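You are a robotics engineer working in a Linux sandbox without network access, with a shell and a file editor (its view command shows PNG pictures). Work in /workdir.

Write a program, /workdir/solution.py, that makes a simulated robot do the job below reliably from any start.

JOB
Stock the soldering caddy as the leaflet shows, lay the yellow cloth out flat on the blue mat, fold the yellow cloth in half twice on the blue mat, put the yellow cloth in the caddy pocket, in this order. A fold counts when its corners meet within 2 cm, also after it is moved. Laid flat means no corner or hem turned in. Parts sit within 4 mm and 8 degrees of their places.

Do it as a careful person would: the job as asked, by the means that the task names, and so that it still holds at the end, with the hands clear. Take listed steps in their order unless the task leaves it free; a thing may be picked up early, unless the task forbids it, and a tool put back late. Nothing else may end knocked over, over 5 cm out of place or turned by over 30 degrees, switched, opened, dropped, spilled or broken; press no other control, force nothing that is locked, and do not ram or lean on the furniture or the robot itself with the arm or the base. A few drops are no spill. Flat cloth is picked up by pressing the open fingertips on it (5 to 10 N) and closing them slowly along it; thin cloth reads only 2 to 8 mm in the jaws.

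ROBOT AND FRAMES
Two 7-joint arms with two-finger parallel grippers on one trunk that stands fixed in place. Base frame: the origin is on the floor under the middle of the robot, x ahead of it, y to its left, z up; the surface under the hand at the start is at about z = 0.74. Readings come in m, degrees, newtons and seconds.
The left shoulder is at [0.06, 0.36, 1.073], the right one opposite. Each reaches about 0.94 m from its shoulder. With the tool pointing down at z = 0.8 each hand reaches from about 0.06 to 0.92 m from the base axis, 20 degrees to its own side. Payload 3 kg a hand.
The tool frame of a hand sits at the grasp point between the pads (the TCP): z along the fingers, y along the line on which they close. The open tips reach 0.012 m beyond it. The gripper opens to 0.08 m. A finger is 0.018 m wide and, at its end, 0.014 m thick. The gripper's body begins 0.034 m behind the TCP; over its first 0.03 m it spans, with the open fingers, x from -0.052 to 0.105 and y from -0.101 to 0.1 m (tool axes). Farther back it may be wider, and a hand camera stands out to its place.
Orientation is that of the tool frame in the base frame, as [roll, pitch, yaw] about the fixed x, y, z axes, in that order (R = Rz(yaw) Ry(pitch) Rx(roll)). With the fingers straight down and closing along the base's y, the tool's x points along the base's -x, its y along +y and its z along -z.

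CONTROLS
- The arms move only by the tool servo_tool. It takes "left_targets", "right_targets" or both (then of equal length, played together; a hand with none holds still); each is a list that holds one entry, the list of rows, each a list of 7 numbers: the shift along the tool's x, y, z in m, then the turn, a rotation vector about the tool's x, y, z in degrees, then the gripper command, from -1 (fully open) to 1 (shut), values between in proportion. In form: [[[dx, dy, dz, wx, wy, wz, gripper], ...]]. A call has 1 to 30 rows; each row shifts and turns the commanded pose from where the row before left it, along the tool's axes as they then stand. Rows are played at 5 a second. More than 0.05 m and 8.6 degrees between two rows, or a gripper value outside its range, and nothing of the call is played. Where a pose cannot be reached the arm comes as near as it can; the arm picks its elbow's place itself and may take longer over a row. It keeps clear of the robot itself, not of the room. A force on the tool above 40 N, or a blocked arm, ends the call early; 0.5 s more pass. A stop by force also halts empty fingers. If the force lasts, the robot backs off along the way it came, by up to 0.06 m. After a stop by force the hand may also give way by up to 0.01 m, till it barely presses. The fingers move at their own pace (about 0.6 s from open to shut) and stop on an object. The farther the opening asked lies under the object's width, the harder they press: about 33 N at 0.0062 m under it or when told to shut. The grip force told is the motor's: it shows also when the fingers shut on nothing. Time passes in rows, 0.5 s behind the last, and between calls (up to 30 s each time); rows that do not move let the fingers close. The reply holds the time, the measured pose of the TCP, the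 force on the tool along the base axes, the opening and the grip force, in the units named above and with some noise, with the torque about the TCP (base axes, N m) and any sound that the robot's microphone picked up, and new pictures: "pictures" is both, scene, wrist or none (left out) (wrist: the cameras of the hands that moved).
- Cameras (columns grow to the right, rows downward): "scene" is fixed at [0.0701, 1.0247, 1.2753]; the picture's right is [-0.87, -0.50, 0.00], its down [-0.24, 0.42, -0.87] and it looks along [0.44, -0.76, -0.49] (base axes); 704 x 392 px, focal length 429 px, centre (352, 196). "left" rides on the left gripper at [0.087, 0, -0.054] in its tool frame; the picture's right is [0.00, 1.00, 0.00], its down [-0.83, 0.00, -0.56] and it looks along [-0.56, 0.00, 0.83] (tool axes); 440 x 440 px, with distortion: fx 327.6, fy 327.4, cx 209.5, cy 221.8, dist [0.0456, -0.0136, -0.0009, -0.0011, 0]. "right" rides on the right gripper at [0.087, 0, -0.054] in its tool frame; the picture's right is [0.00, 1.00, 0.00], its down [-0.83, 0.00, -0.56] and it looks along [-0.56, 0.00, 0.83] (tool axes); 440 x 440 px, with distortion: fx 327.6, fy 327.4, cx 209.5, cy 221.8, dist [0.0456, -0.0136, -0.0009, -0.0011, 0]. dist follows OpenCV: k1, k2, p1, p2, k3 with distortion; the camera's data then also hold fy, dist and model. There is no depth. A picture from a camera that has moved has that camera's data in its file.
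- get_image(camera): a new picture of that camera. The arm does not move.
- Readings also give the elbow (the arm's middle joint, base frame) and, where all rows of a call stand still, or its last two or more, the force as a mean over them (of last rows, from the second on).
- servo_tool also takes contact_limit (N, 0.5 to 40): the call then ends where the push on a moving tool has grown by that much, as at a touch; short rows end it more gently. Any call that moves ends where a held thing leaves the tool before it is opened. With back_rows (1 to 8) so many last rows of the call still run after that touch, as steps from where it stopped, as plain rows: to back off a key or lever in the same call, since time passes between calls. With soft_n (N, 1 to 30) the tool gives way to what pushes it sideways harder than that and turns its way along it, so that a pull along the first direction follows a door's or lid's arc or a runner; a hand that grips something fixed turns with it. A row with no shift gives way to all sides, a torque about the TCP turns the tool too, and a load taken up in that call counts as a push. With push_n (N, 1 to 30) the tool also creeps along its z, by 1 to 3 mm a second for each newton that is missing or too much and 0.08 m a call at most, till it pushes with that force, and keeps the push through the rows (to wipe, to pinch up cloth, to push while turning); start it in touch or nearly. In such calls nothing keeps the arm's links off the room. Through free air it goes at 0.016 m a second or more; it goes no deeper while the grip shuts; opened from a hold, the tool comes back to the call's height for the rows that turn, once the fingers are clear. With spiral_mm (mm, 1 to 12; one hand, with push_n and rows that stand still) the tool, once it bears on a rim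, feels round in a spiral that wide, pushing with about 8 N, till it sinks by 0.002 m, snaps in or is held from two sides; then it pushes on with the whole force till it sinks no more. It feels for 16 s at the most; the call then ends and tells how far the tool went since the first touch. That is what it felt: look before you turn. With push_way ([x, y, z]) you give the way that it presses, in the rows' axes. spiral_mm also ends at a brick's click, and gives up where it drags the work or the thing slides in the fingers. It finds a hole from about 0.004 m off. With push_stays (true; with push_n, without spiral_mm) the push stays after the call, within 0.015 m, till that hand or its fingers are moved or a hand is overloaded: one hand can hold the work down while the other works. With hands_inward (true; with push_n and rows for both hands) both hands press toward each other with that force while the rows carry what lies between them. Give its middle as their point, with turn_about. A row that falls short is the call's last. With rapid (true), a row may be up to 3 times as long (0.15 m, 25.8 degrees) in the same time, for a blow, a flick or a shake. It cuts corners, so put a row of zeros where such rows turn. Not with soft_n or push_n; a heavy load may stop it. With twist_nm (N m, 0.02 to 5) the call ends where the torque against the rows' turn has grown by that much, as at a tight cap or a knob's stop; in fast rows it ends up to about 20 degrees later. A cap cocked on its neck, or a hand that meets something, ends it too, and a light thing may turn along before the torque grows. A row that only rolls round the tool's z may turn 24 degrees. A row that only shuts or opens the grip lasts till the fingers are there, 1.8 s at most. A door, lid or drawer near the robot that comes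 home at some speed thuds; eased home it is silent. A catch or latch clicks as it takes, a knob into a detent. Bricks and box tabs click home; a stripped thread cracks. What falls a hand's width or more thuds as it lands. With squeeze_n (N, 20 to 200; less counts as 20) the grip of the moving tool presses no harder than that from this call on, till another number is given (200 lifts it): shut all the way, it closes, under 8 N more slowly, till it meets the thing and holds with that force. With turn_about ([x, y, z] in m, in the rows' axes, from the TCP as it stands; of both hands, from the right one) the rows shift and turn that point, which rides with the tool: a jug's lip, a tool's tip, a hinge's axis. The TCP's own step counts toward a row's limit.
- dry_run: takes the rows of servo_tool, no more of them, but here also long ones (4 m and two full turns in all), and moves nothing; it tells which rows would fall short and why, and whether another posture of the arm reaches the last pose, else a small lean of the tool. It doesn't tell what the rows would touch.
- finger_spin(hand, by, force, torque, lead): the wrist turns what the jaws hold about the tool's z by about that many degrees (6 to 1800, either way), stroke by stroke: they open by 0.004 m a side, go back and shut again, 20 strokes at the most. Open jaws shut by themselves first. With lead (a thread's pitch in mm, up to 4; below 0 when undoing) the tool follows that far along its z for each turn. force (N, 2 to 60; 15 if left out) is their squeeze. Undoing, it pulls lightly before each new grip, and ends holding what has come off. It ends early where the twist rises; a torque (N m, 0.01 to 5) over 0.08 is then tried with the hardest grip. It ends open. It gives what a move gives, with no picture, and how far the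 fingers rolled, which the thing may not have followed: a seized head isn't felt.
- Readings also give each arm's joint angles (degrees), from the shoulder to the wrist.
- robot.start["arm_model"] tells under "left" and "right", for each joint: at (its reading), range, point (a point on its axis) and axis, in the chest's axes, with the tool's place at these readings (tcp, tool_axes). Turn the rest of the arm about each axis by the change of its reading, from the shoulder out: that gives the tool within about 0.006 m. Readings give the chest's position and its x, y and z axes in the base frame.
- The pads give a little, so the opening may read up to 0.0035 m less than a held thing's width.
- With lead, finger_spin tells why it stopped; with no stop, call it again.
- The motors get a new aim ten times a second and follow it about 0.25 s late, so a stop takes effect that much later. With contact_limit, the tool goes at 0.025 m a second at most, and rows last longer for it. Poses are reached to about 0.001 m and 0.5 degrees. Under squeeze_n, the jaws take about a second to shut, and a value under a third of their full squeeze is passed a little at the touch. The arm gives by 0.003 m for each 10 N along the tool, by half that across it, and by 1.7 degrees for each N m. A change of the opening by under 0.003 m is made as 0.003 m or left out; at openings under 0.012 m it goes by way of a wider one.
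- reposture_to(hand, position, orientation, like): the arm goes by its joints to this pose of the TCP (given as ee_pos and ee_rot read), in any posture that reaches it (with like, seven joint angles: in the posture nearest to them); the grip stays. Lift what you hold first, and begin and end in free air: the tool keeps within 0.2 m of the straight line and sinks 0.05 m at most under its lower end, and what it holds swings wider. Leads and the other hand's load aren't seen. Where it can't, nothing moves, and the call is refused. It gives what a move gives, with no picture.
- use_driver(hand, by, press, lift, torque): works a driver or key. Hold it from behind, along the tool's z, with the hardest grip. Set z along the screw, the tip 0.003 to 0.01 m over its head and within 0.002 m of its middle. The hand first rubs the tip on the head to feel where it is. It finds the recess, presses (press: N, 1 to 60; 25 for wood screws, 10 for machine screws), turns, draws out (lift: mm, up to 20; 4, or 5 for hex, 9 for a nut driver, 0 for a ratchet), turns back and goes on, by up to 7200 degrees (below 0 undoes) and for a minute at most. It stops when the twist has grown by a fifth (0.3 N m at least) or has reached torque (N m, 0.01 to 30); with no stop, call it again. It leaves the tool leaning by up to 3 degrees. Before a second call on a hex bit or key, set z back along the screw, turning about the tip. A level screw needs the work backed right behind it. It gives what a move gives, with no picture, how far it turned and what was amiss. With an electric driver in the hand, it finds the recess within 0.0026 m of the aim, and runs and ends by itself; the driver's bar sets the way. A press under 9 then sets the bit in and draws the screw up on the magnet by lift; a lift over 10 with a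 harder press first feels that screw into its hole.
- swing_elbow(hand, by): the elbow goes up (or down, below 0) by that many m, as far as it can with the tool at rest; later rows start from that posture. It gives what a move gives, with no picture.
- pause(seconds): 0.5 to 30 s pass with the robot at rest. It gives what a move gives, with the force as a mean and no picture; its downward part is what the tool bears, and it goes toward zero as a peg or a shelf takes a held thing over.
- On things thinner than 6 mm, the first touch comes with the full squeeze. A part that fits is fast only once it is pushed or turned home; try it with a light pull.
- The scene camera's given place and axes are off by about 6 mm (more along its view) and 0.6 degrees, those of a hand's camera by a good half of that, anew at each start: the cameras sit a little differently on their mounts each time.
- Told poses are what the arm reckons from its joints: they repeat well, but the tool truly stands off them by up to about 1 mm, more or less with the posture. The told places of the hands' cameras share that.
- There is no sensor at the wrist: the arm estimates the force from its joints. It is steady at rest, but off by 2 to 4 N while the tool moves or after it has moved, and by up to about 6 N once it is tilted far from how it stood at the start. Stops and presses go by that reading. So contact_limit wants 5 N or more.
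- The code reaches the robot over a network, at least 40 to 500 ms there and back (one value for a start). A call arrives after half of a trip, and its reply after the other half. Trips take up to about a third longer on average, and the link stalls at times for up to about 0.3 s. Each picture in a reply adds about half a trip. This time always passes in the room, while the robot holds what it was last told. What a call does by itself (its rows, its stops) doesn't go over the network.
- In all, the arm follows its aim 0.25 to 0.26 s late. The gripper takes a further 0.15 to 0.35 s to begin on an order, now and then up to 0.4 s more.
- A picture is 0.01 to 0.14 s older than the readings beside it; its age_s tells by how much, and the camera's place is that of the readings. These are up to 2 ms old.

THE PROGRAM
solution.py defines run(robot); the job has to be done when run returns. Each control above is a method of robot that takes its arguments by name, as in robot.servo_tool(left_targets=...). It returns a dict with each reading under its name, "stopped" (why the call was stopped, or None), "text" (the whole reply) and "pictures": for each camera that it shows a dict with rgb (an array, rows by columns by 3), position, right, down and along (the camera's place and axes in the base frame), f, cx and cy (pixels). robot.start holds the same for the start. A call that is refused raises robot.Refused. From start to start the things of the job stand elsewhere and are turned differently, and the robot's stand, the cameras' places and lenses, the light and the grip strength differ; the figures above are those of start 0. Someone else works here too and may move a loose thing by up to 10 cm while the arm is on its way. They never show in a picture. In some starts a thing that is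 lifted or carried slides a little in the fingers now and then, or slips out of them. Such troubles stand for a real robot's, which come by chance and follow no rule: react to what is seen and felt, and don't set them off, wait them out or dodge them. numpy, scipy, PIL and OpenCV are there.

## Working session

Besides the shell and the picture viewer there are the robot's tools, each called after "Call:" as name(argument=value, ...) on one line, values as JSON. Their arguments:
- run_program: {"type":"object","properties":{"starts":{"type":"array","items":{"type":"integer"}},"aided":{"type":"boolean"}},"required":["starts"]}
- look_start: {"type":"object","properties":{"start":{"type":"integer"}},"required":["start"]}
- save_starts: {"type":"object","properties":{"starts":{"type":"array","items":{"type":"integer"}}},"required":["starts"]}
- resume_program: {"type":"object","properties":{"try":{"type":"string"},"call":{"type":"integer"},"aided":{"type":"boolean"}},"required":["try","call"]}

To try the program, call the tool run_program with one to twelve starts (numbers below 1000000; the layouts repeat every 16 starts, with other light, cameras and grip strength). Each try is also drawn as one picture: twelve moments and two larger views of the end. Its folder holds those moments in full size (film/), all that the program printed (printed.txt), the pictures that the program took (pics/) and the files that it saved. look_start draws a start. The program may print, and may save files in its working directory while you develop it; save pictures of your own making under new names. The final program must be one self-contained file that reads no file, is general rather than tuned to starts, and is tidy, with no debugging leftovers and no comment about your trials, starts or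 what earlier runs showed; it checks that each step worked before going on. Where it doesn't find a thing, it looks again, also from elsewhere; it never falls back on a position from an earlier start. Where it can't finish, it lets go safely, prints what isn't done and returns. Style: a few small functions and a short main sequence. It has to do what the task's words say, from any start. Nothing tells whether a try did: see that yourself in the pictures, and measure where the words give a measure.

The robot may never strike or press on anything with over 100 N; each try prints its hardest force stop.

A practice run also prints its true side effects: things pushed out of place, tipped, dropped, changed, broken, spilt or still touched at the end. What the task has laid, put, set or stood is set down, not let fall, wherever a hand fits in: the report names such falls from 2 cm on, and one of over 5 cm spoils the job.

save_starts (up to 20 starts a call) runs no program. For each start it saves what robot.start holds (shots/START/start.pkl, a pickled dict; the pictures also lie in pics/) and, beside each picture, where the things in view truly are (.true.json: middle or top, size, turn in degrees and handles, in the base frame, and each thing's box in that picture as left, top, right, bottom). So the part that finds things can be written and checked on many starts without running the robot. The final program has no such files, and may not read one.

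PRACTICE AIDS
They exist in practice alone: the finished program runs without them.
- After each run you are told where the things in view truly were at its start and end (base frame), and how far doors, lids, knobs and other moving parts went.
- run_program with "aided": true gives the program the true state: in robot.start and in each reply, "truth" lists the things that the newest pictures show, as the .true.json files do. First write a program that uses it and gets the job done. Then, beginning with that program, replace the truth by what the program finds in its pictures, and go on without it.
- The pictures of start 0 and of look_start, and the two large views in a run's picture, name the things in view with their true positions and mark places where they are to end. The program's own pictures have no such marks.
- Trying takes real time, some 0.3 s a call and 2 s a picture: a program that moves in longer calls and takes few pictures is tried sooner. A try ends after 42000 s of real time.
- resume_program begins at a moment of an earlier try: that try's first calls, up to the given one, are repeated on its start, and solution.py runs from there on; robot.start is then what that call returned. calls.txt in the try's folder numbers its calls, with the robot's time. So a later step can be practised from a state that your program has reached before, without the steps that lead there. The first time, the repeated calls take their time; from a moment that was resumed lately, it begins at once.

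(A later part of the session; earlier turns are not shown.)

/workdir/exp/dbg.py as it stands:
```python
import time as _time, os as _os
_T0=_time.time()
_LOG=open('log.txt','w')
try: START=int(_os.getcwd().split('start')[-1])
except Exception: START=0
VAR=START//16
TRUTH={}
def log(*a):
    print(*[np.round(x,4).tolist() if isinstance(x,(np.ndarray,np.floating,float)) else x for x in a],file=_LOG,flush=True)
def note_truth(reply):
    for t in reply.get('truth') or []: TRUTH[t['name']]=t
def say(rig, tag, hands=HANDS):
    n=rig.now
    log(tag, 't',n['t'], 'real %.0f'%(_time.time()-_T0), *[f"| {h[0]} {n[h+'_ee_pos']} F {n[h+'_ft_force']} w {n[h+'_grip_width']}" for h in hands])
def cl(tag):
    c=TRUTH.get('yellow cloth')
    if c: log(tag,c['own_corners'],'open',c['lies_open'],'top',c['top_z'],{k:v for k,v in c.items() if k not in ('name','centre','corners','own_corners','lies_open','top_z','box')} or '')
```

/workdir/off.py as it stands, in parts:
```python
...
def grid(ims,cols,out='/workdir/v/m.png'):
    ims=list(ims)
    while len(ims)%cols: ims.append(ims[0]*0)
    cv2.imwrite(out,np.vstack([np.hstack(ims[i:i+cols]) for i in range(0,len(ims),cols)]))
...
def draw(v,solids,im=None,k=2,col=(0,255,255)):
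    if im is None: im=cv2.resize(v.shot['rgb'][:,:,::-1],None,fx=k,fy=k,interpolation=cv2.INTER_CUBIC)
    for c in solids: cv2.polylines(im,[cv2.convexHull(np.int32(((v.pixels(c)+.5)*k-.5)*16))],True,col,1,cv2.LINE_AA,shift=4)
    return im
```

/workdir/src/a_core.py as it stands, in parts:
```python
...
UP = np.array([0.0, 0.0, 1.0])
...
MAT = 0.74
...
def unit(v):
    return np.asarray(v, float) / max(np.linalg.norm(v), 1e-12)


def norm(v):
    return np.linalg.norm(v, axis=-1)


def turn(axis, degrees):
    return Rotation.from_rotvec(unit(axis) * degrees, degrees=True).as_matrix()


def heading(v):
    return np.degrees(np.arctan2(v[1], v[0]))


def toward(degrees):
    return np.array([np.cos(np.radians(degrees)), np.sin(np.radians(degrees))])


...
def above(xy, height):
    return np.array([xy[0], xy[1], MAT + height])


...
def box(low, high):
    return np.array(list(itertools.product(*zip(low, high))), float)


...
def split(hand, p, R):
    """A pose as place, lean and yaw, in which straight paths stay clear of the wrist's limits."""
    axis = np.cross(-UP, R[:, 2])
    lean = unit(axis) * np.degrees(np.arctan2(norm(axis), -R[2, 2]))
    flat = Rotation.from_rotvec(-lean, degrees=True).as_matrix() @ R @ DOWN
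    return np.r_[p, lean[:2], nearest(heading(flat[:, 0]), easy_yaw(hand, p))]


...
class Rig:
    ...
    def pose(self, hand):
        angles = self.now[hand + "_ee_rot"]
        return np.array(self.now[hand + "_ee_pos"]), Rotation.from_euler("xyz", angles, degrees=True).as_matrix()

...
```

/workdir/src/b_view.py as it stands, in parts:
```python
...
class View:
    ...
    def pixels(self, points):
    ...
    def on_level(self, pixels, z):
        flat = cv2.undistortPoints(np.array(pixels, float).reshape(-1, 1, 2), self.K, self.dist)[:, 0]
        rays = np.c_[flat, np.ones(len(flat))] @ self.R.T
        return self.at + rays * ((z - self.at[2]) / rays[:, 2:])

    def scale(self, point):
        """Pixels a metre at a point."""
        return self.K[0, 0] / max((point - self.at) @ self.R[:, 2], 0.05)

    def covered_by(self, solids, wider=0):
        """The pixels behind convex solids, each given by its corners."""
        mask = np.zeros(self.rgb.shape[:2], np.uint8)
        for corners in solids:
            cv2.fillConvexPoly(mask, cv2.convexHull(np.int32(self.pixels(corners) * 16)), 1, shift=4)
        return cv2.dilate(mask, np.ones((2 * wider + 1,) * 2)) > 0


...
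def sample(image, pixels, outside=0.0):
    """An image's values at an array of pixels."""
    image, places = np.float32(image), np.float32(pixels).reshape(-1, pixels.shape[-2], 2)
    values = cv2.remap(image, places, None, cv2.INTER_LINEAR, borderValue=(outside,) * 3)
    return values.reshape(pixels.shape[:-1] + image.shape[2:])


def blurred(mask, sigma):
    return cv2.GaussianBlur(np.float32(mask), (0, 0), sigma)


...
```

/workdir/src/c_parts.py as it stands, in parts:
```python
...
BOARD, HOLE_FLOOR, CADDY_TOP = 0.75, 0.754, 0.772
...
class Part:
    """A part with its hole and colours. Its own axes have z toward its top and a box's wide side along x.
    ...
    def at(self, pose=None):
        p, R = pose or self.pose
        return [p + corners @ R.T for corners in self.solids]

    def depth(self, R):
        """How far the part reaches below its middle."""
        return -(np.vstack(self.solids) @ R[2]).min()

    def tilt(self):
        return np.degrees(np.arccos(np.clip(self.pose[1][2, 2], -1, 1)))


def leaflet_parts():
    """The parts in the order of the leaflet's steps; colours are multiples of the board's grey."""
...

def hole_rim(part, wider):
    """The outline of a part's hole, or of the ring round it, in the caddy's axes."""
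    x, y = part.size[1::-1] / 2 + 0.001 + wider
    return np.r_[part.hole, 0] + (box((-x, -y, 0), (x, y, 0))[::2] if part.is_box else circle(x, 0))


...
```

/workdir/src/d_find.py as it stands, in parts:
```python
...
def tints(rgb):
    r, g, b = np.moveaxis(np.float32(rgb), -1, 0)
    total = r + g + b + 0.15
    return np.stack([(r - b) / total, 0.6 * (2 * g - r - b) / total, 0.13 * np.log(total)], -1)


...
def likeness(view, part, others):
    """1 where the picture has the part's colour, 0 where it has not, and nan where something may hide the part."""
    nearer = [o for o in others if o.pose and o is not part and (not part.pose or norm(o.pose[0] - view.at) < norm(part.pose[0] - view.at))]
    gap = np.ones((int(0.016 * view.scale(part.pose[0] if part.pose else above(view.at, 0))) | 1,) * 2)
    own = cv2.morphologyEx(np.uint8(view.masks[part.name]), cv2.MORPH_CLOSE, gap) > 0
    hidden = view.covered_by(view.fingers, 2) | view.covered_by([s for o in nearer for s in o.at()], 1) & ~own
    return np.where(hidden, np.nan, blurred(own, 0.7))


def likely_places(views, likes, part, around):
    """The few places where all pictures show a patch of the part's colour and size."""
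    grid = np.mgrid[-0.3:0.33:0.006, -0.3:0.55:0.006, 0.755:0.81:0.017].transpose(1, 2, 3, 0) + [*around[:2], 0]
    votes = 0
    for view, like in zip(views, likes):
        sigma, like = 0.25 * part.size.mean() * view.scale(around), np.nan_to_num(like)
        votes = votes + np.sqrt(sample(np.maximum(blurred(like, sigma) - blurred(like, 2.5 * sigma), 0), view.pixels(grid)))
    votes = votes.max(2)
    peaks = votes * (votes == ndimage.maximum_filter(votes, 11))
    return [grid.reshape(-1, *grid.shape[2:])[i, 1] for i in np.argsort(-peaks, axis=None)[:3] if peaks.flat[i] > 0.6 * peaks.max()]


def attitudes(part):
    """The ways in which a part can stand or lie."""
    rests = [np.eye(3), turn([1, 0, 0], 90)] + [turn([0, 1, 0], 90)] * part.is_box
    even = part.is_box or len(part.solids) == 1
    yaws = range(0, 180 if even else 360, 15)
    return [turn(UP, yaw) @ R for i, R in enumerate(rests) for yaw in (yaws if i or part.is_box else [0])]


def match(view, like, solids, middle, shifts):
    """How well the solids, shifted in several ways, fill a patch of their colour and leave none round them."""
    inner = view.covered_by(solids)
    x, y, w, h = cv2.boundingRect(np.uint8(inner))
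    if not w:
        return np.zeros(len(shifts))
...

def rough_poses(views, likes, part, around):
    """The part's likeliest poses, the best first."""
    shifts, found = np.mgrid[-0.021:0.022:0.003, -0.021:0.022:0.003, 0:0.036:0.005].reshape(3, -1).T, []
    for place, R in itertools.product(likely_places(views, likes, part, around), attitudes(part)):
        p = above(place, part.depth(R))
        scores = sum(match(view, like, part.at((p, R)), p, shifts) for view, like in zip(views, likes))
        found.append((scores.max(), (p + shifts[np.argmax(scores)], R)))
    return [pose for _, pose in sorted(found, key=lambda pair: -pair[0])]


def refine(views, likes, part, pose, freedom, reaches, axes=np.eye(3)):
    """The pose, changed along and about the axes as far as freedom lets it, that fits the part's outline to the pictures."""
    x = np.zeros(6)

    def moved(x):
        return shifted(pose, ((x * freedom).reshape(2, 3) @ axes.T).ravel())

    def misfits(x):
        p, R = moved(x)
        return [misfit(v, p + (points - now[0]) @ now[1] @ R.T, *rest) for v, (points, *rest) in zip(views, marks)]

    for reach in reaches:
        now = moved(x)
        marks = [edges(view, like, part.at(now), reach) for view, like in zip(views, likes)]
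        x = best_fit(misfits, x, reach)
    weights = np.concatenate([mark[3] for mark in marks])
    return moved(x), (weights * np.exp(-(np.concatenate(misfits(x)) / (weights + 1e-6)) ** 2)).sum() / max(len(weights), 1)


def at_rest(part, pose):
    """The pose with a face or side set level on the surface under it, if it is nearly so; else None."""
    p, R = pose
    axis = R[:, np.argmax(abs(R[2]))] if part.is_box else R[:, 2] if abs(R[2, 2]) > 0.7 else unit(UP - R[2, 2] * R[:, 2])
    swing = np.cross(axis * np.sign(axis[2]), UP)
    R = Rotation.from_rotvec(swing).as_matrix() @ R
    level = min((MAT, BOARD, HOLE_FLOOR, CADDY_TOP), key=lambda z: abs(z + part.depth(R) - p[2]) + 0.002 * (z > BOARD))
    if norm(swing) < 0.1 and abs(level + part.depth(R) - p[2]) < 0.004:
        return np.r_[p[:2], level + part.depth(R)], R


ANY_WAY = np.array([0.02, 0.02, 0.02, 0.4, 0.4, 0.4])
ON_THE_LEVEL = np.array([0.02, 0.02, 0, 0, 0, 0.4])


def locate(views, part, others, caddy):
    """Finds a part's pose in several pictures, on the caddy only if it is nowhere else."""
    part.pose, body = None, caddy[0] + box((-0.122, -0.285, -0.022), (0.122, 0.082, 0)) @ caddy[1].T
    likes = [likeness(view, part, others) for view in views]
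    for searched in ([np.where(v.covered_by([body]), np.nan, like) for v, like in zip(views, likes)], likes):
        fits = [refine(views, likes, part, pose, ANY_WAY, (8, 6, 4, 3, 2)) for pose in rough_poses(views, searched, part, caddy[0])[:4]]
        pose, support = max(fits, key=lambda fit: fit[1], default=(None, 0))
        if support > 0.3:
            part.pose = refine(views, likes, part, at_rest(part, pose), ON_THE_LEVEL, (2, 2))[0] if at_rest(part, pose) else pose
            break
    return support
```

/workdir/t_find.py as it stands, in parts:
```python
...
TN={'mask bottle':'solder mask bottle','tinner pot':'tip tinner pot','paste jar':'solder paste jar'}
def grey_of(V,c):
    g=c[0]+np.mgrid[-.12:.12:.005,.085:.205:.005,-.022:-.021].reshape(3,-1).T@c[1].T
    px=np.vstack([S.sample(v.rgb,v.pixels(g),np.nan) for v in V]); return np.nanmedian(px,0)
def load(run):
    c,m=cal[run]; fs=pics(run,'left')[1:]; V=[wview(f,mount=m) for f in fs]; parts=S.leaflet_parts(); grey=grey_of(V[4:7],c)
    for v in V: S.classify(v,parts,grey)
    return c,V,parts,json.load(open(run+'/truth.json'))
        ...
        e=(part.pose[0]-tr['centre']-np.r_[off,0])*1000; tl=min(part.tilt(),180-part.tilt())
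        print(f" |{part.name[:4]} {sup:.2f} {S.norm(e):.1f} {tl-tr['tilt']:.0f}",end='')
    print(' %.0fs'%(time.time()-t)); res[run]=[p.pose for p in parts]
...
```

```bash
cd /workdir && cat > t_dbg.py <<'E'
from t_find import *
poses=pickle.load(open('v/poses.pkl','rb')); ims=[]
for a in sys.argv[1:]:
    st,k=a.split(':'); run='runs/025_start'+st; c,V,parts,T=load(run); k=int(k)
    for p,q in zip(parts,poses[run]): p.pose=q
    part=parts[k]; tr=np.array(T[TN.get(part.name,part.name)]['centre']); q=part.pose; part.pose=None
    for v in V[4:7]:
        im=draw(v,part.at(q) if q else [],k=3); like=S.likeness(v,part,parts); l=cv2.resize(np.uint8(np.nan_to_num(like,nan=.4)*255),None,fx=3,fy=3)
        u,w=(v.pixels(tr)*3).astype(int)+300
        for x in (im,np.dstack([l]*3)): ims.append(cv2.copyMakeBorder(x,300,300,300,300,0)[w-150:w+150,u-150:u+150][::-1,::-1])
grid(ims,6)
E
python3 t_dbg.py 401:4 402:4 404:4 412:4 402:1
```

```text
(no output)
```

View /workdir/v/m.png

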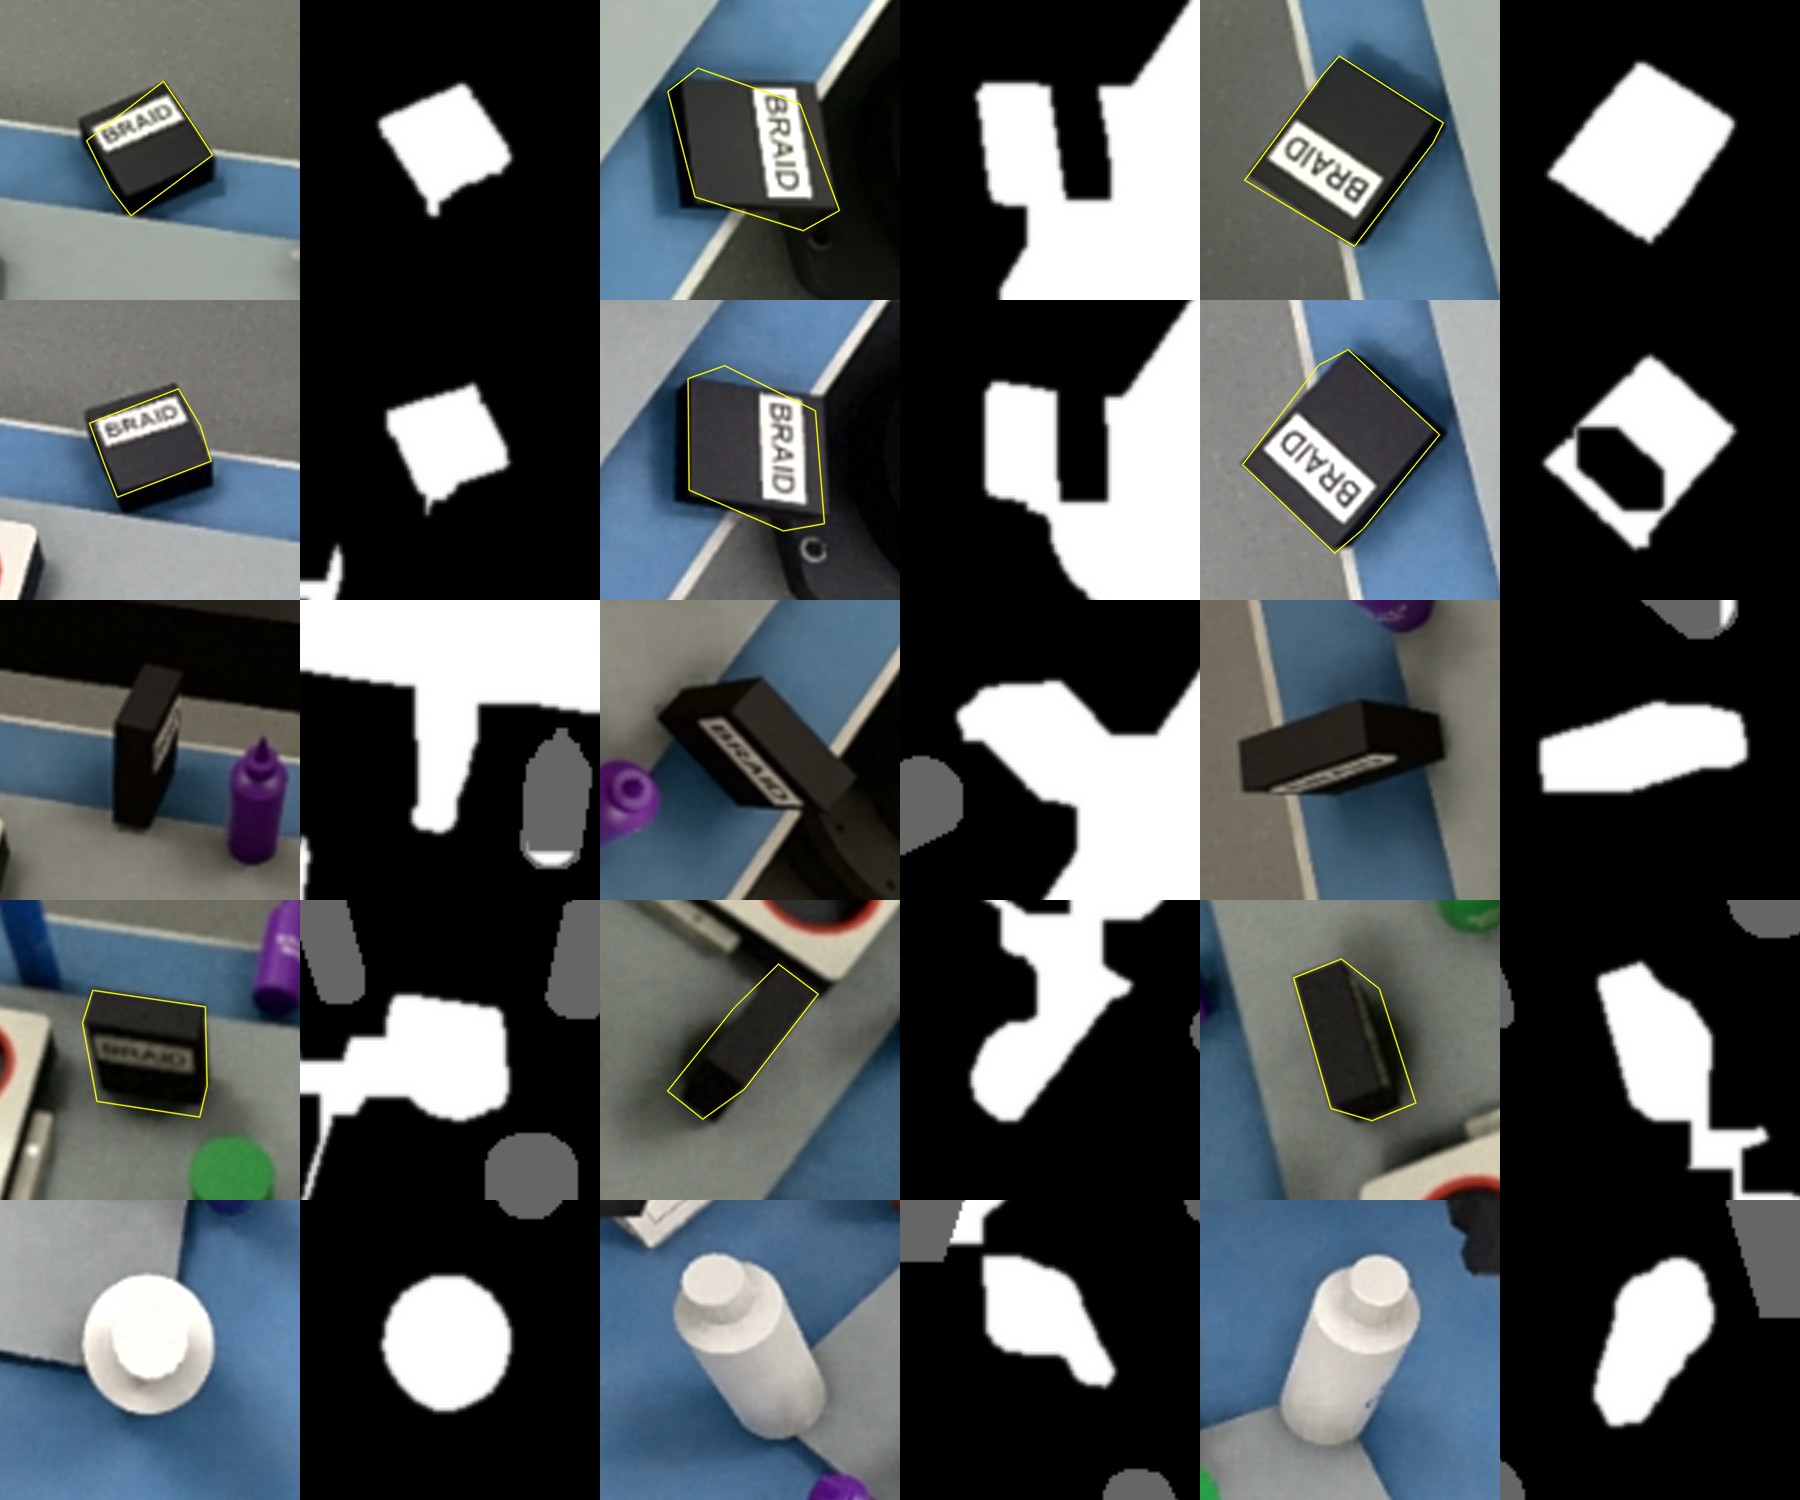

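```bash
cd /workdir && cat > t_train.py <<'E'
from t_find import *
from scipy.optimize import minimize
poses=pickle.load(open('v/poses.pkl','rb')); X=[];Y=[]; rng=np.random.default_rng(0)
for run in sorted(cal):
    c,V,parts,T=load(run); grey=grey_of(V[4:7],c); off=c[0][:2]-np.array(T['caddy board']['centre'][:2])-[0,.035]; bad=[]
    for p,q in zip(parts,poses[run]):
        tr=T[TN.get(p.name,p.name)]; p.pose=q
        if not q or S.norm(q[0]-tr['centre']-np.r_[off,0])>.0025 or abs(min(p.tilt(),180-p.tilt())-tr['tilt'])>5: p.pose=None; bad.append(np.array(tr['centre'])+S.box([-.035]*3,[.035]*3))
    body=c[0]+S.box((-0.122,-0.285,-0.022),(0.122,0.082,0))@c[1].T
    for v in V[1:]:
        lab=np.full((440,440),-1); near=v.covered_by([s for p in parts if p.pose for s in p.at()],22)&~v.covered_by([body],2)
        uv=np.argwhere(near)[:,::-1]
        if not len(uv): continue
        g=v.on_level(uv,.74); ok=(g[:,0]>c[0][0]-.178)&(g[:,0]<c[0][0]+.19)|(g[:,0]<c[0][0]-.19)&(v.rgb[uv[:,1],uv[:,0]].sum(1)/grey.sum()>.5); lab[uv[ok,1],uv[ok,0]]=8
        for k in sorted(range(8),key=lambda k:-S.norm(parts[k].pose[0]-v.at) if parts[k].pose else 0):
            if not parts[k].pose: continue
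            m=v.covered_by(parts[k].at()); lab[cv2.dilate(np.uint8(m),np.ones((5,5)))>0]=-1; lab[cv2.erode(np.uint8(m),np.ones((5,5)))>0]=k
        lab[v.covered_by([*v.fingers,*bad],4)]=-1; lab[np.median(v.rgb,2)>243]=-1
        n=v.rgb/grey; lab[(lab==4)&(n.sum(2)>1.9)]=-1; lab[(lab==0)&(n[...,0]<1.15*n[...,1])]=-1
        for k in range(9):
            i=np.argwhere(lab==k); i=i[rng.random(len(i))<(.02 if k==8 else .04)*(2000/v.scale(c[0]))**1]; X.append(n[i[:,0],i[:,1]]); Y.append(np.full(len(i),k))
X=np.vstack(X);Y=np.concatenate(Y); print(np.bincount(Y)); np.savez('v/train.npz',X=X,Y=Y)
E
python3 t_train.py; cat > t_train2.py <<'E'
from off import *
from scipy.optimize import minimize
np.set_printoptions(precision=3,suppress=True,linewidth=200)
d=np.load('v/train.npz'); X,Y=d['X'],d['Y']; rng=np.random.default_rng(0)
i=np.concatenate([rng.choice(np.nonzero(Y==k)[0],12000 if k==8 else 3000) for k in range(9)]); X,Y=X[i],Y[i]
parts=S.leaflet_parts(); P0=np.array([c for p in parts for c in p.colours]+S.BACKGROUNDS,float); L=np.array([k for k,p in enumerate(parts) for c in p.colours]+[8]*len(S.BACKGROUNDS))
def tints(c,e,w):
    r,g,b=np.moveaxis(c,-1,0); t=r+g+b+e
    return np.stack([(r-b)/t,.6*(2*g-r-b)/t,w*np.log(t)],-1)
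def untint(f,e,w):
    t=np.exp(f[:,2]/w); s=t-e; g=(f[:,1]*t/.6+s)/3; return np.c_[(s-g+f[:,0]*t)/2,g,(s-g-f[:,0]*t)/2]
for e,w in ((.15,.13),(.6,.13),(.6,.2)):
    F=tints(X,e,w); K0=tints(P0,e,w); own=(L[None]==Y[:,None])
    def loss(k):
        K=k.reshape(-1,3); z=(F@K.T-(K**2).sum(1)/2)/.03**2; z-=z.max(1,keepdims=True); p=np.exp(z); p/=p.sum(1,keepdims=True); q=(p*own).sum(1)
        g=(p*(own-q[:,None]))*(-1/(q+.1))[:,None]/.03**2/len(F)
        return -np.log(q+.1).mean()+.3*((K-K0)**2).sum(),(g.T@F-g.sum(0)[:,None]*K+.6*(K-K0)).ravel()
    K=minimize(loss,K0.ravel(),jac=True,method='L-BFGS-B').x.reshape(-1,3)
    for k in (K0,K):
        pr=L[np.argmax(F@k.T-(k**2).sum(1)/2,1)]; print(e,w,np.array([(pr[Y==j]==j).mean() for j in range(9)]),'bg->',np.array([(pr[Y==8]==j).mean() for j in (1,3,4)]))
    print(untint(K,e,w).round(2).tolist())
E
python3 t_train2.py
```

```text
[ 26071  20593   9520  13163  11623   9723  24071  15904 108781]
0.15 0.13 [0.943 0.594 0.944 0.921 0.951 0.975 0.955 0.981 0.974] bg-> [0.001 0.    0.025]
0.15 0.13 [0.962 0.783 0.962 0.984 0.96  0.983 0.965 0.987 0.976] bg-> [0.016 0.    0.008]
[[1.5, 1.03, 1.11], [0.62, 0.32, 0.4], [2.26, 2.08, 1.93], [1.26, 1.18, 0.93], [1.31, 0.7, 0.07], [1.44, 0.93, 0.47], [0.1, 0.42, 0.94], [0.42, 0.69, 1.29], [0.36, 0.29, 0.35], [0.06, 0.04, 0.05], [0.53, 0.18, 0.79], [0.96, 0.63, 1.19], [1.08, 0.2, 0.1], [1.88, 0.73, 0.67], [0.15, 0.85, 0.33], [0.61, 0.98, 0.65], [0.67, 0.79, 0.8], [0.5, 0.6, 0.55], [0.48, 0.77, 0.88], [0.21, 0.44, 0.6], [0.1, 0.24, 0.32], [0.95, 1.0, 0.66], [1.7, 1.35, 0.2]]
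0.6 0.13 [0.965 0.589 0.932 0.909 0.971 0.974 0.949 0.977 0.973] bg-> [0.001 0.    0.026]
0.6 0.13 [0.975 0.787 0.966 0.983 0.965 0.982 0.964 0.987 0.973] bg-> [0.016 0.    0.011]
[[1.64, 1.09, 1.2], [0.61, 0.31, 0.4], [2.44, 2.26, 2.1], [1.39, 1.31, 1.0], [1.25, 0.66, 0.07], [1.27, 0.86, 0.46], [0.1, 0.42, 0.95], [0.41, 0.65, 1.22], [0.25, 0.18, 0.23], [0.05, 0.02, 0.03], [0.49, 0.17, 0.74], [0.88, 0.58, 1.09], [1.1, 0.2, 0.1], [1.73, 0.71, 0.66], [0.15, 0.84, 0.34], [0.58, 0.9, 0.6], [0.63, 0.79, 0.8], [0.52, 0.66, 0.64], [0.5, 0.83, 0.94], [0.23, 0.49, 0.62], [0.08, 0.19, 0.26], [0.65, 0.71, 0.42], [1.71, 1.36, 0.2]]
0.6 0.2 [0.967 0.581 0.926 0.903 0.971 0.967 0.951 0.967 0.97 ] bg-> [0.003 0.    0.027]
0.6 0.2 [0.972 0.765 0.961 0.978 0.968 0.983 0.967 0.978 0.975] bg-> [0.014 0.    0.011]
[[1.71, 1.15, 1.28], [0.65, 0.38, 0.46], [1.98, 1.86, 1.69], [1.19, 1.13, 0.85], [1.26, 0.66, 0.07], [1.23, 0.82, 0.44], [0.1, 0.39, 0.88], [0.42, 0.68, 1.26], [0.39, 0.29, 0.31], [0.06, 0.05, 0.05], [0.46, 0.18, 0.73], [0.91, 0.6, 1.12], [1.1, 0.2, 0.1], [1.52, 0.63, 0.58], [0.15, 0.84, 0.33], [0.55, 0.87, 0.57], [0.74, 0.9, 0.94], [0.55, 0.67, 0.68], [0.5, 0.84, 0.95], [0.26, 0.55, 0.66], [0.08, 0.19, 0.24], [0.46, 0.5, 0.35], [1.7, 1.35, 0.2]]
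```

```bash
cd /workdir && python3 - <<'E'
s=open('/workdir/src/c_parts.py').read()
a=s.index('    return [\n        Part("swab'); b=s.index('def hole_rim')
s=s[:a]+'''    return [
        Part("swab box", (78, -31), [(1.64, 1.09, 1.2), (0.61, 0.31, 0.4)], size=(42, 24, 76)),
        Part("cleaner bottle", (78, 31), [(2.44, 2.26, 2.1), (1.39, 1.31, 1.0)], [(0, 20), (73, 20), (78, 11.5), (92, 11.5)]),
        Part("flux bottle", (26, -31), [(1.25, 0.66, 0.07), (1.27, 0.86, 0.46)], [(0, 14), (56, 14), (60, 8.3), (69, 8.3), (69, 3), (81, 1)]),
        Part("solder tube", (26, 31), [(0.1, 0.42, 0.95), (0.41, 0.65, 1.22)], [(0, 10), (78, 10)]),
        Part("braid box", (-22, -31), [(0.25, 0.18, 0.23), (0.05, 0.02, 0.03)], size=(48, 18, 52)),
        Part("mask bottle", (-22, 31), [(0.49, 0.17, 0.74), (0.88, 0.58, 1.09)], [(0, 12), (48, 12), (52, 7), (60, 7), (60, 2.8), (72, 0.8)]),
        Part("tinner pot", (-74, 31), [(1.1, 0.2, 0.1), (1.73, 0.71, 0.66)], [(0, 22.5), (35, 22.5)]),
        Part("paste jar", (-74, -31), [(0.15, 0.84, 0.34), (0.58, 0.9, 0.6)], [(0, 17), (44, 17)]),
    ]


BACKGROUNDS = [(0.63, 0.79, 0.8), (0.52, 0.66, 0.64), (0.5, 0.83, 0.94), (0.23, 0.49, 0.62), (0.08, 0.19, 0.26), (0.65, 0.71, 0.42), (1.7, 1.36, 0.2)]


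'''+s[b:]
open('/workdir/src/c_parts.py','w').write(s)
s=open('/workdir/src/d_find.py').read()
s=s.replace('r + g + b + 0.15','r + g + b + 0.6').replace('int(0.016 * view','int(0.021 * view')
a=s.index('def likely_places'); b=s.index('def attitudes')
s=s[:a]+'''def likely_places(views, likes, part, around):
    """The few places where the pictures agree on a patch of the part's colour and size."""
    grid = np.mgrid[-0.2:0.3:0.006, -0.3:0.48:0.006, 0.755:0.81:0.017].transpose(1, 2, 3, 0) + [*around[:2], 0]
    votes = 0
    for view, like in zip(views, likes):
        sigma, like = 0.25 * part.size.mean() * view.scale(around), np.nan_to_num(like)
        votes = votes + np.sqrt(sample(np.maximum(blurred(like, sigma) - 0.8 * blurred(like, 2.5 * sigma), 0), view.pixels(grid)))
    votes = votes.max(2)
    peaks = (votes * (votes == ndimage.maximum_filter(votes, 15))).ravel()
    return [grid[:, :, 0].reshape(-1, 3)[i] for i in np.argsort(-peaks)[:4] if peaks[i] > 0.6 * peaks.max()]


'''+s[b:]
a=s.index('def rough_poses'); b=s.index('def refine')
s=s[:a]+'''def rough_poses(views, likes, part, place):
    """The part's two likeliest poses near a place."""
    shifts, found = np.mgrid[-0.024:0.025:0.003, -0.024:0.025:0.003, 0:0.036:0.005].reshape(3, -1).T, []
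    for R in attitudes(part):
        p = above(place, part.depth(R))
        scores = sum(match(view, like, part.at((p, R)), p, shifts) for view, like in zip(views, likes))
        found.append((scores.max(), (p + shifts[np.argmax(scores)], R)))
    return [pose for _, pose in sorted(found, key=lambda pair: -pair[0])[:2]]


'''+s[b:]
a=s.index('def at_rest')
s=s[:a]+'''def at_rest(part, pose):
    """The nearest pose in which the part has a face or its side level on the mat, the board or the caddy."""
    p, R = pose
    axis = R[:, np.argmax(abs(R[2]))] if part.is_box else R[:, 2] if abs(R[2, 2]) > 0.7 else unit(UP - R[2, 2] * R[:, 2])
    swing = np.cross(axis * np.sign(axis[2]), UP)
    R = turn(swing, np.degrees(np.arcsin(norm(swing)))) @ R
    level = min((MAT, BOARD, CADDY_TOP), key=lambda z: abs(z + part.depth(R) - p[2]))
    return np.r_[p[:2], level + part.depth(R)], R


ANY_WAY = np.array([0.02, 0.02, 0.02, 0.4, 0.4, 0.4])
ON_THE_LEVEL = np.array([0.02, 0.02, 0, 0, 0, 0.4])


def settle(views, likes, part, pose):
    """The best fit near a rough pose: level, unless the pictures clearly show the part tilted."""
    free = refine(views, likes, part, pose, ANY_WAY, (8, 6, 4, 3, 2))
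    level = refine(views, likes, part, at_rest(part, pose), ON_THE_LEVEL, (6, 3, 2))
    return max((free[0], free[1] - 0.08), level, refine(views, likes, part, at_rest(part, free[0]), ON_THE_LEVEL, (3, 2)), key=lambda fit: fit[1])


def locate(views, part, others, caddy):
    """Finds a part's pose in several pictures, on the caddy only if it is nowhere else."""
    part.pose, body = None, caddy[0] + box((-0.122, -0.285, -0.022), (0.122, 0.082, 0)) @ caddy[1].T
    likes = [likeness(view, part, others) for view in views]
    for searched in ([np.where(v.covered_by([body]), np.nan, like) for v, like in zip(views, likes)], likes):
        fits = [settle(views, likes, part, pose) for place in likely_places(views, searched, part, caddy[0])
                for pose in rough_poses(views, searched, part, place)]
        pose, support = max(fits, key=lambda fit: fit[1], default=(None, 0))
        locate.fits = fits  #DEV
        if support > 0.35:
            part.pose = pose
            break
    return support
'''
open('/workdir/src/d_find.py','w').write(s)
s=open('/workdir/t_find.py').read()
s=s.replace('''{sup:.2f} {S.norm(e):.1f}''','''{sup:.2f}/{max([0]+[f[1] for f in S.locate.fits if S.norm(f[0][0]-part.pose[0])>.03]):.1f} {S.norm(e):.1f}''')
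open('/workdir/t_find.py','w').write(s)
E
./build.sh src/a_core.py src/b_view.py exp/dbg.py src/c_parts.py src/d_find.py && python3 t_find.py
```

```text
612 solution.py
400 |swab 0.79/0.2 0.3 0 |clea 0.70/0.1 0.1 0 |flux 0.76/0.0 0.6 0 |sold 0.84/0.0 0.1 0 |brai 0.55/0.2 0.7 0 |mask 0.70/0.0 1.1 0 |tinn 0.77/0.0 0.6 0 |past 0.87/0.0 0.4 0 7s
401 |swab 0.74/0.0 1.0 0 |clea 0.66/0.1 0.2 0 |flux 0.77/0.0 0.5 0 |sold 0.84/0.0 0.4 0 |brai 0.54/0.1 0.7 -0 |mask 0.74/0.0 0.7 0 |tinn 0.80/0.0 0.7 -1 |past 0.81/0.0 0.6 0 8s
402 |swab 0.71/0.2 1.2 -0 |clea 0.71/0.1 0.5 0 |flux 0.71/0.0 0.7 0 |sold 0.77/0.0 0.8 0 |brai 0.53/0.1 1.0 0 |mask 0.81/0.0 0.8 0 |tinn 0.77/0.0 0.8 0 |past 0.88/0.0 0.6 0 9s
403 |swab 0.79/0.0 0.0 0 |clea 0.76/0.2 0.3 0 |flux 0.71/0.0 1.5 -0 |sold 0.78/0.1 0.1 0 |brai 0.87/0.2 0.3 0 |mask 0.84/0.0 0.2 0 |tinn 0.74/0.0 0.5 -1 |past 0.77/0.0 0.1 0 8s
404 |swab 0.70/0.0 0.2 -0 |clea 0.56/0.1 2.8 -3 |flux 0.75/0.0 0.9 0 |sold 0.75/0.0 0.8 -0 |brai 0.56/0.2 1.0 -0 |mask 0.76/0.0 0.7 0 |tinn 0.73/0.0 0.4 -1 |past 0.88/0.0 0.2 0 8s
405 |swab 0.87/0.0 0.8 -0 |clea 0.74/0.2 0.6 0 |flux 0.73/0.0 1.0 0 |sold 0.81/0.2 0.3 0 |brai 0.85/0.2 0.1 0 |mask 0.84/0.0 0.4 0 |tinn 0.73/0.0 0.5 -1 |past 0.89/0.0 0.4 0 8s
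406 |swab 0.72/0.0 0.1 0 |clea 0.49/0.1 1.6 -0 |flux 0.80/0.0 0.7 0 |sold 0.82/0.0 0.2 0 |brai 0.69/0.2 0.3 0 |mask 0.80/0.0 0.2 0 |tinn 0.79/0.0 0.6 0 |past 0.78/0.0 0.3 1 8s
407 |swab 0.83/0.0 0.7 0 |clea 0.74/0.1 0.9 0 |flux 0.75/0.0 1.3 0 |sold 0.84/0.1 0.8 0 |brai 0.72/0.2 0.6 0 |mask 0.72/0.0 1.7 0 |tinn 0.81/0.0 1.0 0 |past 0.82/0.0 0.6 0 7s
408 |swab 0.72/0.1 0.2 0 |clea 0.71/0.1 0.1 0 |flux 0.76/0.1 0.7 0 |sold 0.85/0.0 0.3 0 |brai 0.45/0.2 0.3 0 |mask 0.73/0.0 0.3 -0 |tinn 0.80/0.0 0.6 0 |past 0.87/0.0 0.4 0 9s
409 |swab 0.80/0.0 0.3 0 |clea 0.54/0.2 2.0 -2 |flux 0.76/0.0 1.0 0 |sold 0.85/0.0 0.4 0 |brai 0.56/0.2 1.2 0 |mask 0.80/0.0 1.1 0 |tinn 0.80/0.0 0.6 0 |past 0.84/0.0 0.3 0 9s
410 |swab 0.71/0.2 0.2 0 |clea 0.69/0.1 0.5 0 |flux 0.72/0.0 0.5 0 |sold 0.72/0.0 0.6 0 |brai 0.51/0.2 2.0 4 |mask 0.68/0.0 0.8 0 |tinn 0.73/0.0 0.6 1 |past 0.87/0.0 0.2 0 9s
412 |swab 0.81/0.1 0.4 -0 |clea 0.59/0.1 1.7 1 |flux 0.54/0.0 1.1 1 |sold 0.65/0.0 0.4 0 |brai 0.54/0.2 0.8 0 |mask 0.66/0.0 1.6 0 |tinn 0.76/0.0 0.3 0 |past 0.80/0.0 0.4 0 9s
```

```bash
cd /workdir && cat > t_hov.py <<'E'
from t_find import *
poses=pickle.load(open('v/poses.pkl','rb')); ims=[]; H=[0,1,2,3,4,5,7,6]
for a in sys.argv[1:]:
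    st,k=a.split(':'); run='runs/025_start'+st; c,V,parts,T=load(run); k=int(k)
    for p,q in zip(parts,poses[run]): p.pose=q
    part=parts[k]; v=V[7+H[k]]; vs=[v]+V[4:7]
    pose,sup=S.refine(vs,[S.likeness(x,part,parts) for x in vs],part,S.at_rest(part,part.pose),S.ON_THE_LEVEL,(6,3,2))
    K=2.2/v.scale(pose[0])*2000; im=draw(v,part.at(pose),k=K); u,w=(v.pixels(pose[0])*K).astype(int)+300
    ims.append(cv2.copyMakeBorder(im,300,300,300,300,0)[w-225:w+225,u-225:u+225][::-1,::-1])
grid(ims,4)
E
python3 t_hov.py 404:1 409:1 406:1 403:2 410:2 407:5 410:5 409:5 404:3 410:3 403:7 406:7
```

```text
(no output)
```

View /workdir/v/m.png

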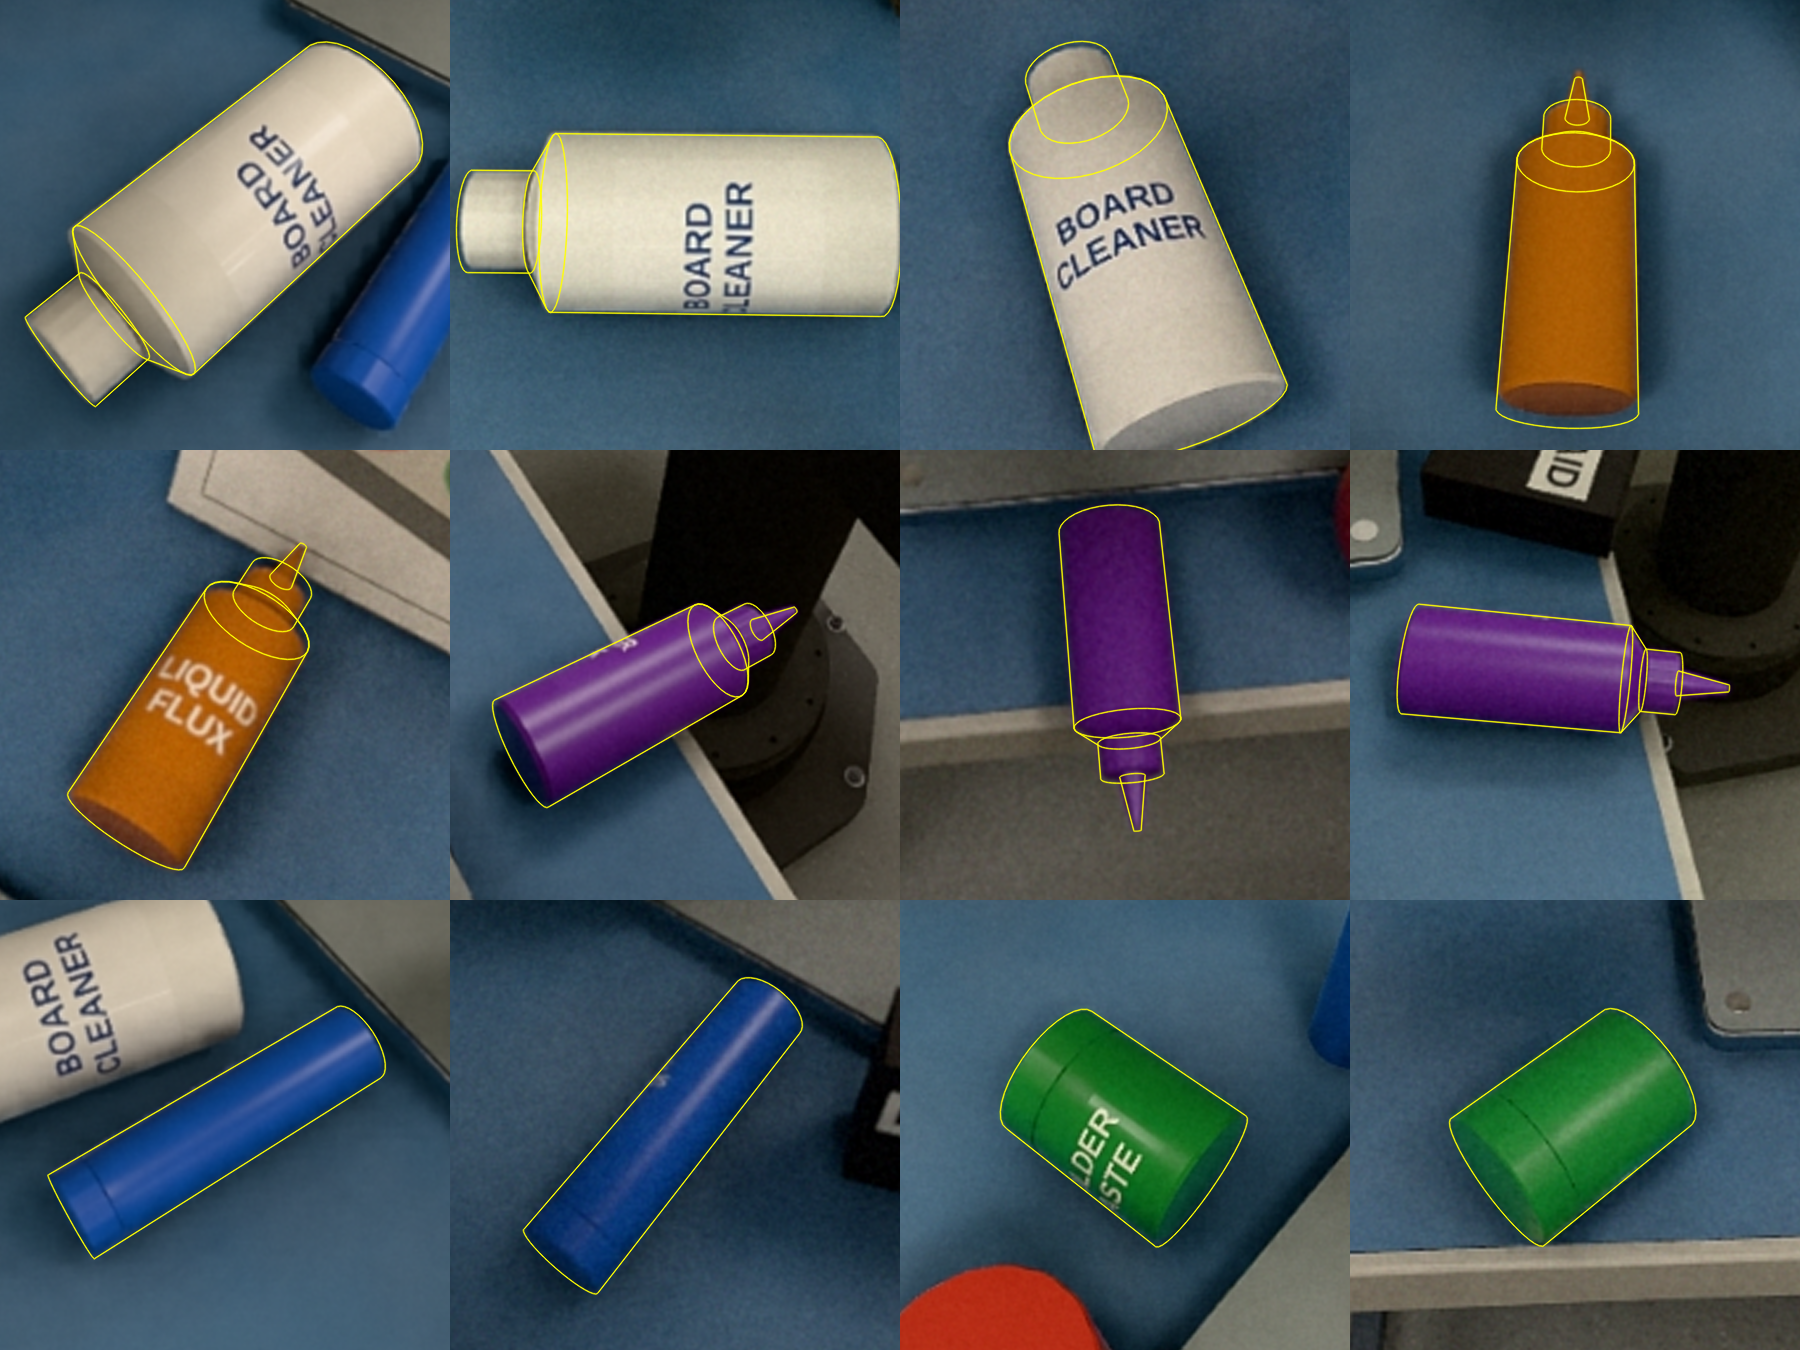

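```bash
cd /workdir && cat > t_prof.py <<'E'
from t_find import *
from scipy.optimize import minimize
poses=pickle.load(open('v/poses.pkl','rb')); H=[0,1,2,3,4,5,7,6]; D=[]
for run in sorted(cal):
    c,V,parts,T=load(run)
    for p,q in zip(parts,poses[run]): p.pose=q
    D.append((run,V,parts))
def prof(k,x):
    if k==1: return [(0,x[0]),(x[1],x[0]),(x[2],x[3]),(x[4],x[3])]
    return [(0,x[0]),(x[1],x[0]),(x[2],x[3]),(x[4],x[3]),(x[4],x[5]),(x[6],.8)]
for k,x in ((1,[20,74,78,11,92]),(2,[14,54,58,8,66,3,80]),(5,[12,48,52,7,60,2.8,72])):
    data=[]
    for run,V,parts in D:
        if parts[k].tilt()>45 or run[-1] in '15':
            vs=[V[7+H[k]]]+V[4:7]; data.append((vs,[S.likeness(v,parts[k],parts) for v in vs],parts[k].pose))
    def score(x):
        p=S.Part('a',(0,0),[],prof(k,x)); return np.mean([S.refine(vs,l,p,pose,S.ANY_WAY,(4,2,2))[1] for vs,l,pose in data])
    x=np.array(x,float); best=score(x)
    for st in (1,1,.5):
        for i in range(len(x)):
            for s in (1,-1):
                y=x.copy(); y[i]+=s*st*(.25 if i==0 else .5 if i in (3,5) else 1); v=score(y)
                if v>best: x,best=y,v; break
    print(k,x.tolist(),best)
# seam profiles
np.set_printoptions(precision=0,suppress=True,linewidth=250)
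for run,V,parts in D:
  for k in (3,7,6):
    part=parts[k]
    if part.tilt()<45 and not (k==6 and run[-1] in '13'): continue
    for v in [V[7+H[k]]]:
        pose,_=S.refine([v]+V[4:7],[S.likeness(x,part,parts) for x in [v]+V[4:7]],part,part.pose,S.ANY_WAY,(3,2)); p,R=pose
        loc=(v.at-p)@R; a=S.heading(loc); zs=np.arange(-part.size[2]/2,part.size[2]/2+1e-6,.0005)
        pts=np.array([[[*(S.toward(a+b)*part.size[0]/2),z] for b in np.arange(-50,51,5)] for z in zs]); g=S.sample(v.rgb.max(2),v.pixels(p+pts@R.T))
        dip=np.median((g[:-4]+g[4:])/2/g[2:-2]-1,1)*100; j=np.argmax(dip[4:-4])+4
        print(run[-3:],part.name,'peak %.1f at %.1f from end; mirrored %.1f; noise %.1f'%(dip[j],(part.size[2]/2-abs(zs[j+2]))*1000,dip[len(dip)-1-j-2:len(dip)-j+2].max(),np.std(dip[8:-8])))
E
python3 t_prof.py
```

```text
1 [20.125, 74.5, 79.0, 11.0, 92.0] 0.6359882602422796
2 [13.875, 53.5, 58.0, 8.0, 66.0, 4.25, 80.0] 0.8048779037200008
5 [12.0, 48.0, 52.5, 7.0, 60.0, 4.05, 72.5] 0.7577749267041802
401 tinner pot peak 0.4 at 8.0 from end; mirrored 0.1; noise 0.2
403 paste jar peak 7.9 at 9.5 from end; mirrored 1.0; noise 1.6
403 tinner pot peak 7.1 at 16.5 from end; mirrored -0.0; noise 1.5
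404 solder tube peak 6.7 at 7.5 from end; mirrored 0.2; noise 0.8
406 paste jar peak 9.5 at 10.0 from end; mirrored 0.2; noise 1.5
410 solder tube peak 4.5 at 8.0 from end; mirrored 0.6; noise 0.6
412 solder tube peak 0.9 at 3.0 from end; mirrored 0.4; noise 0.3
```

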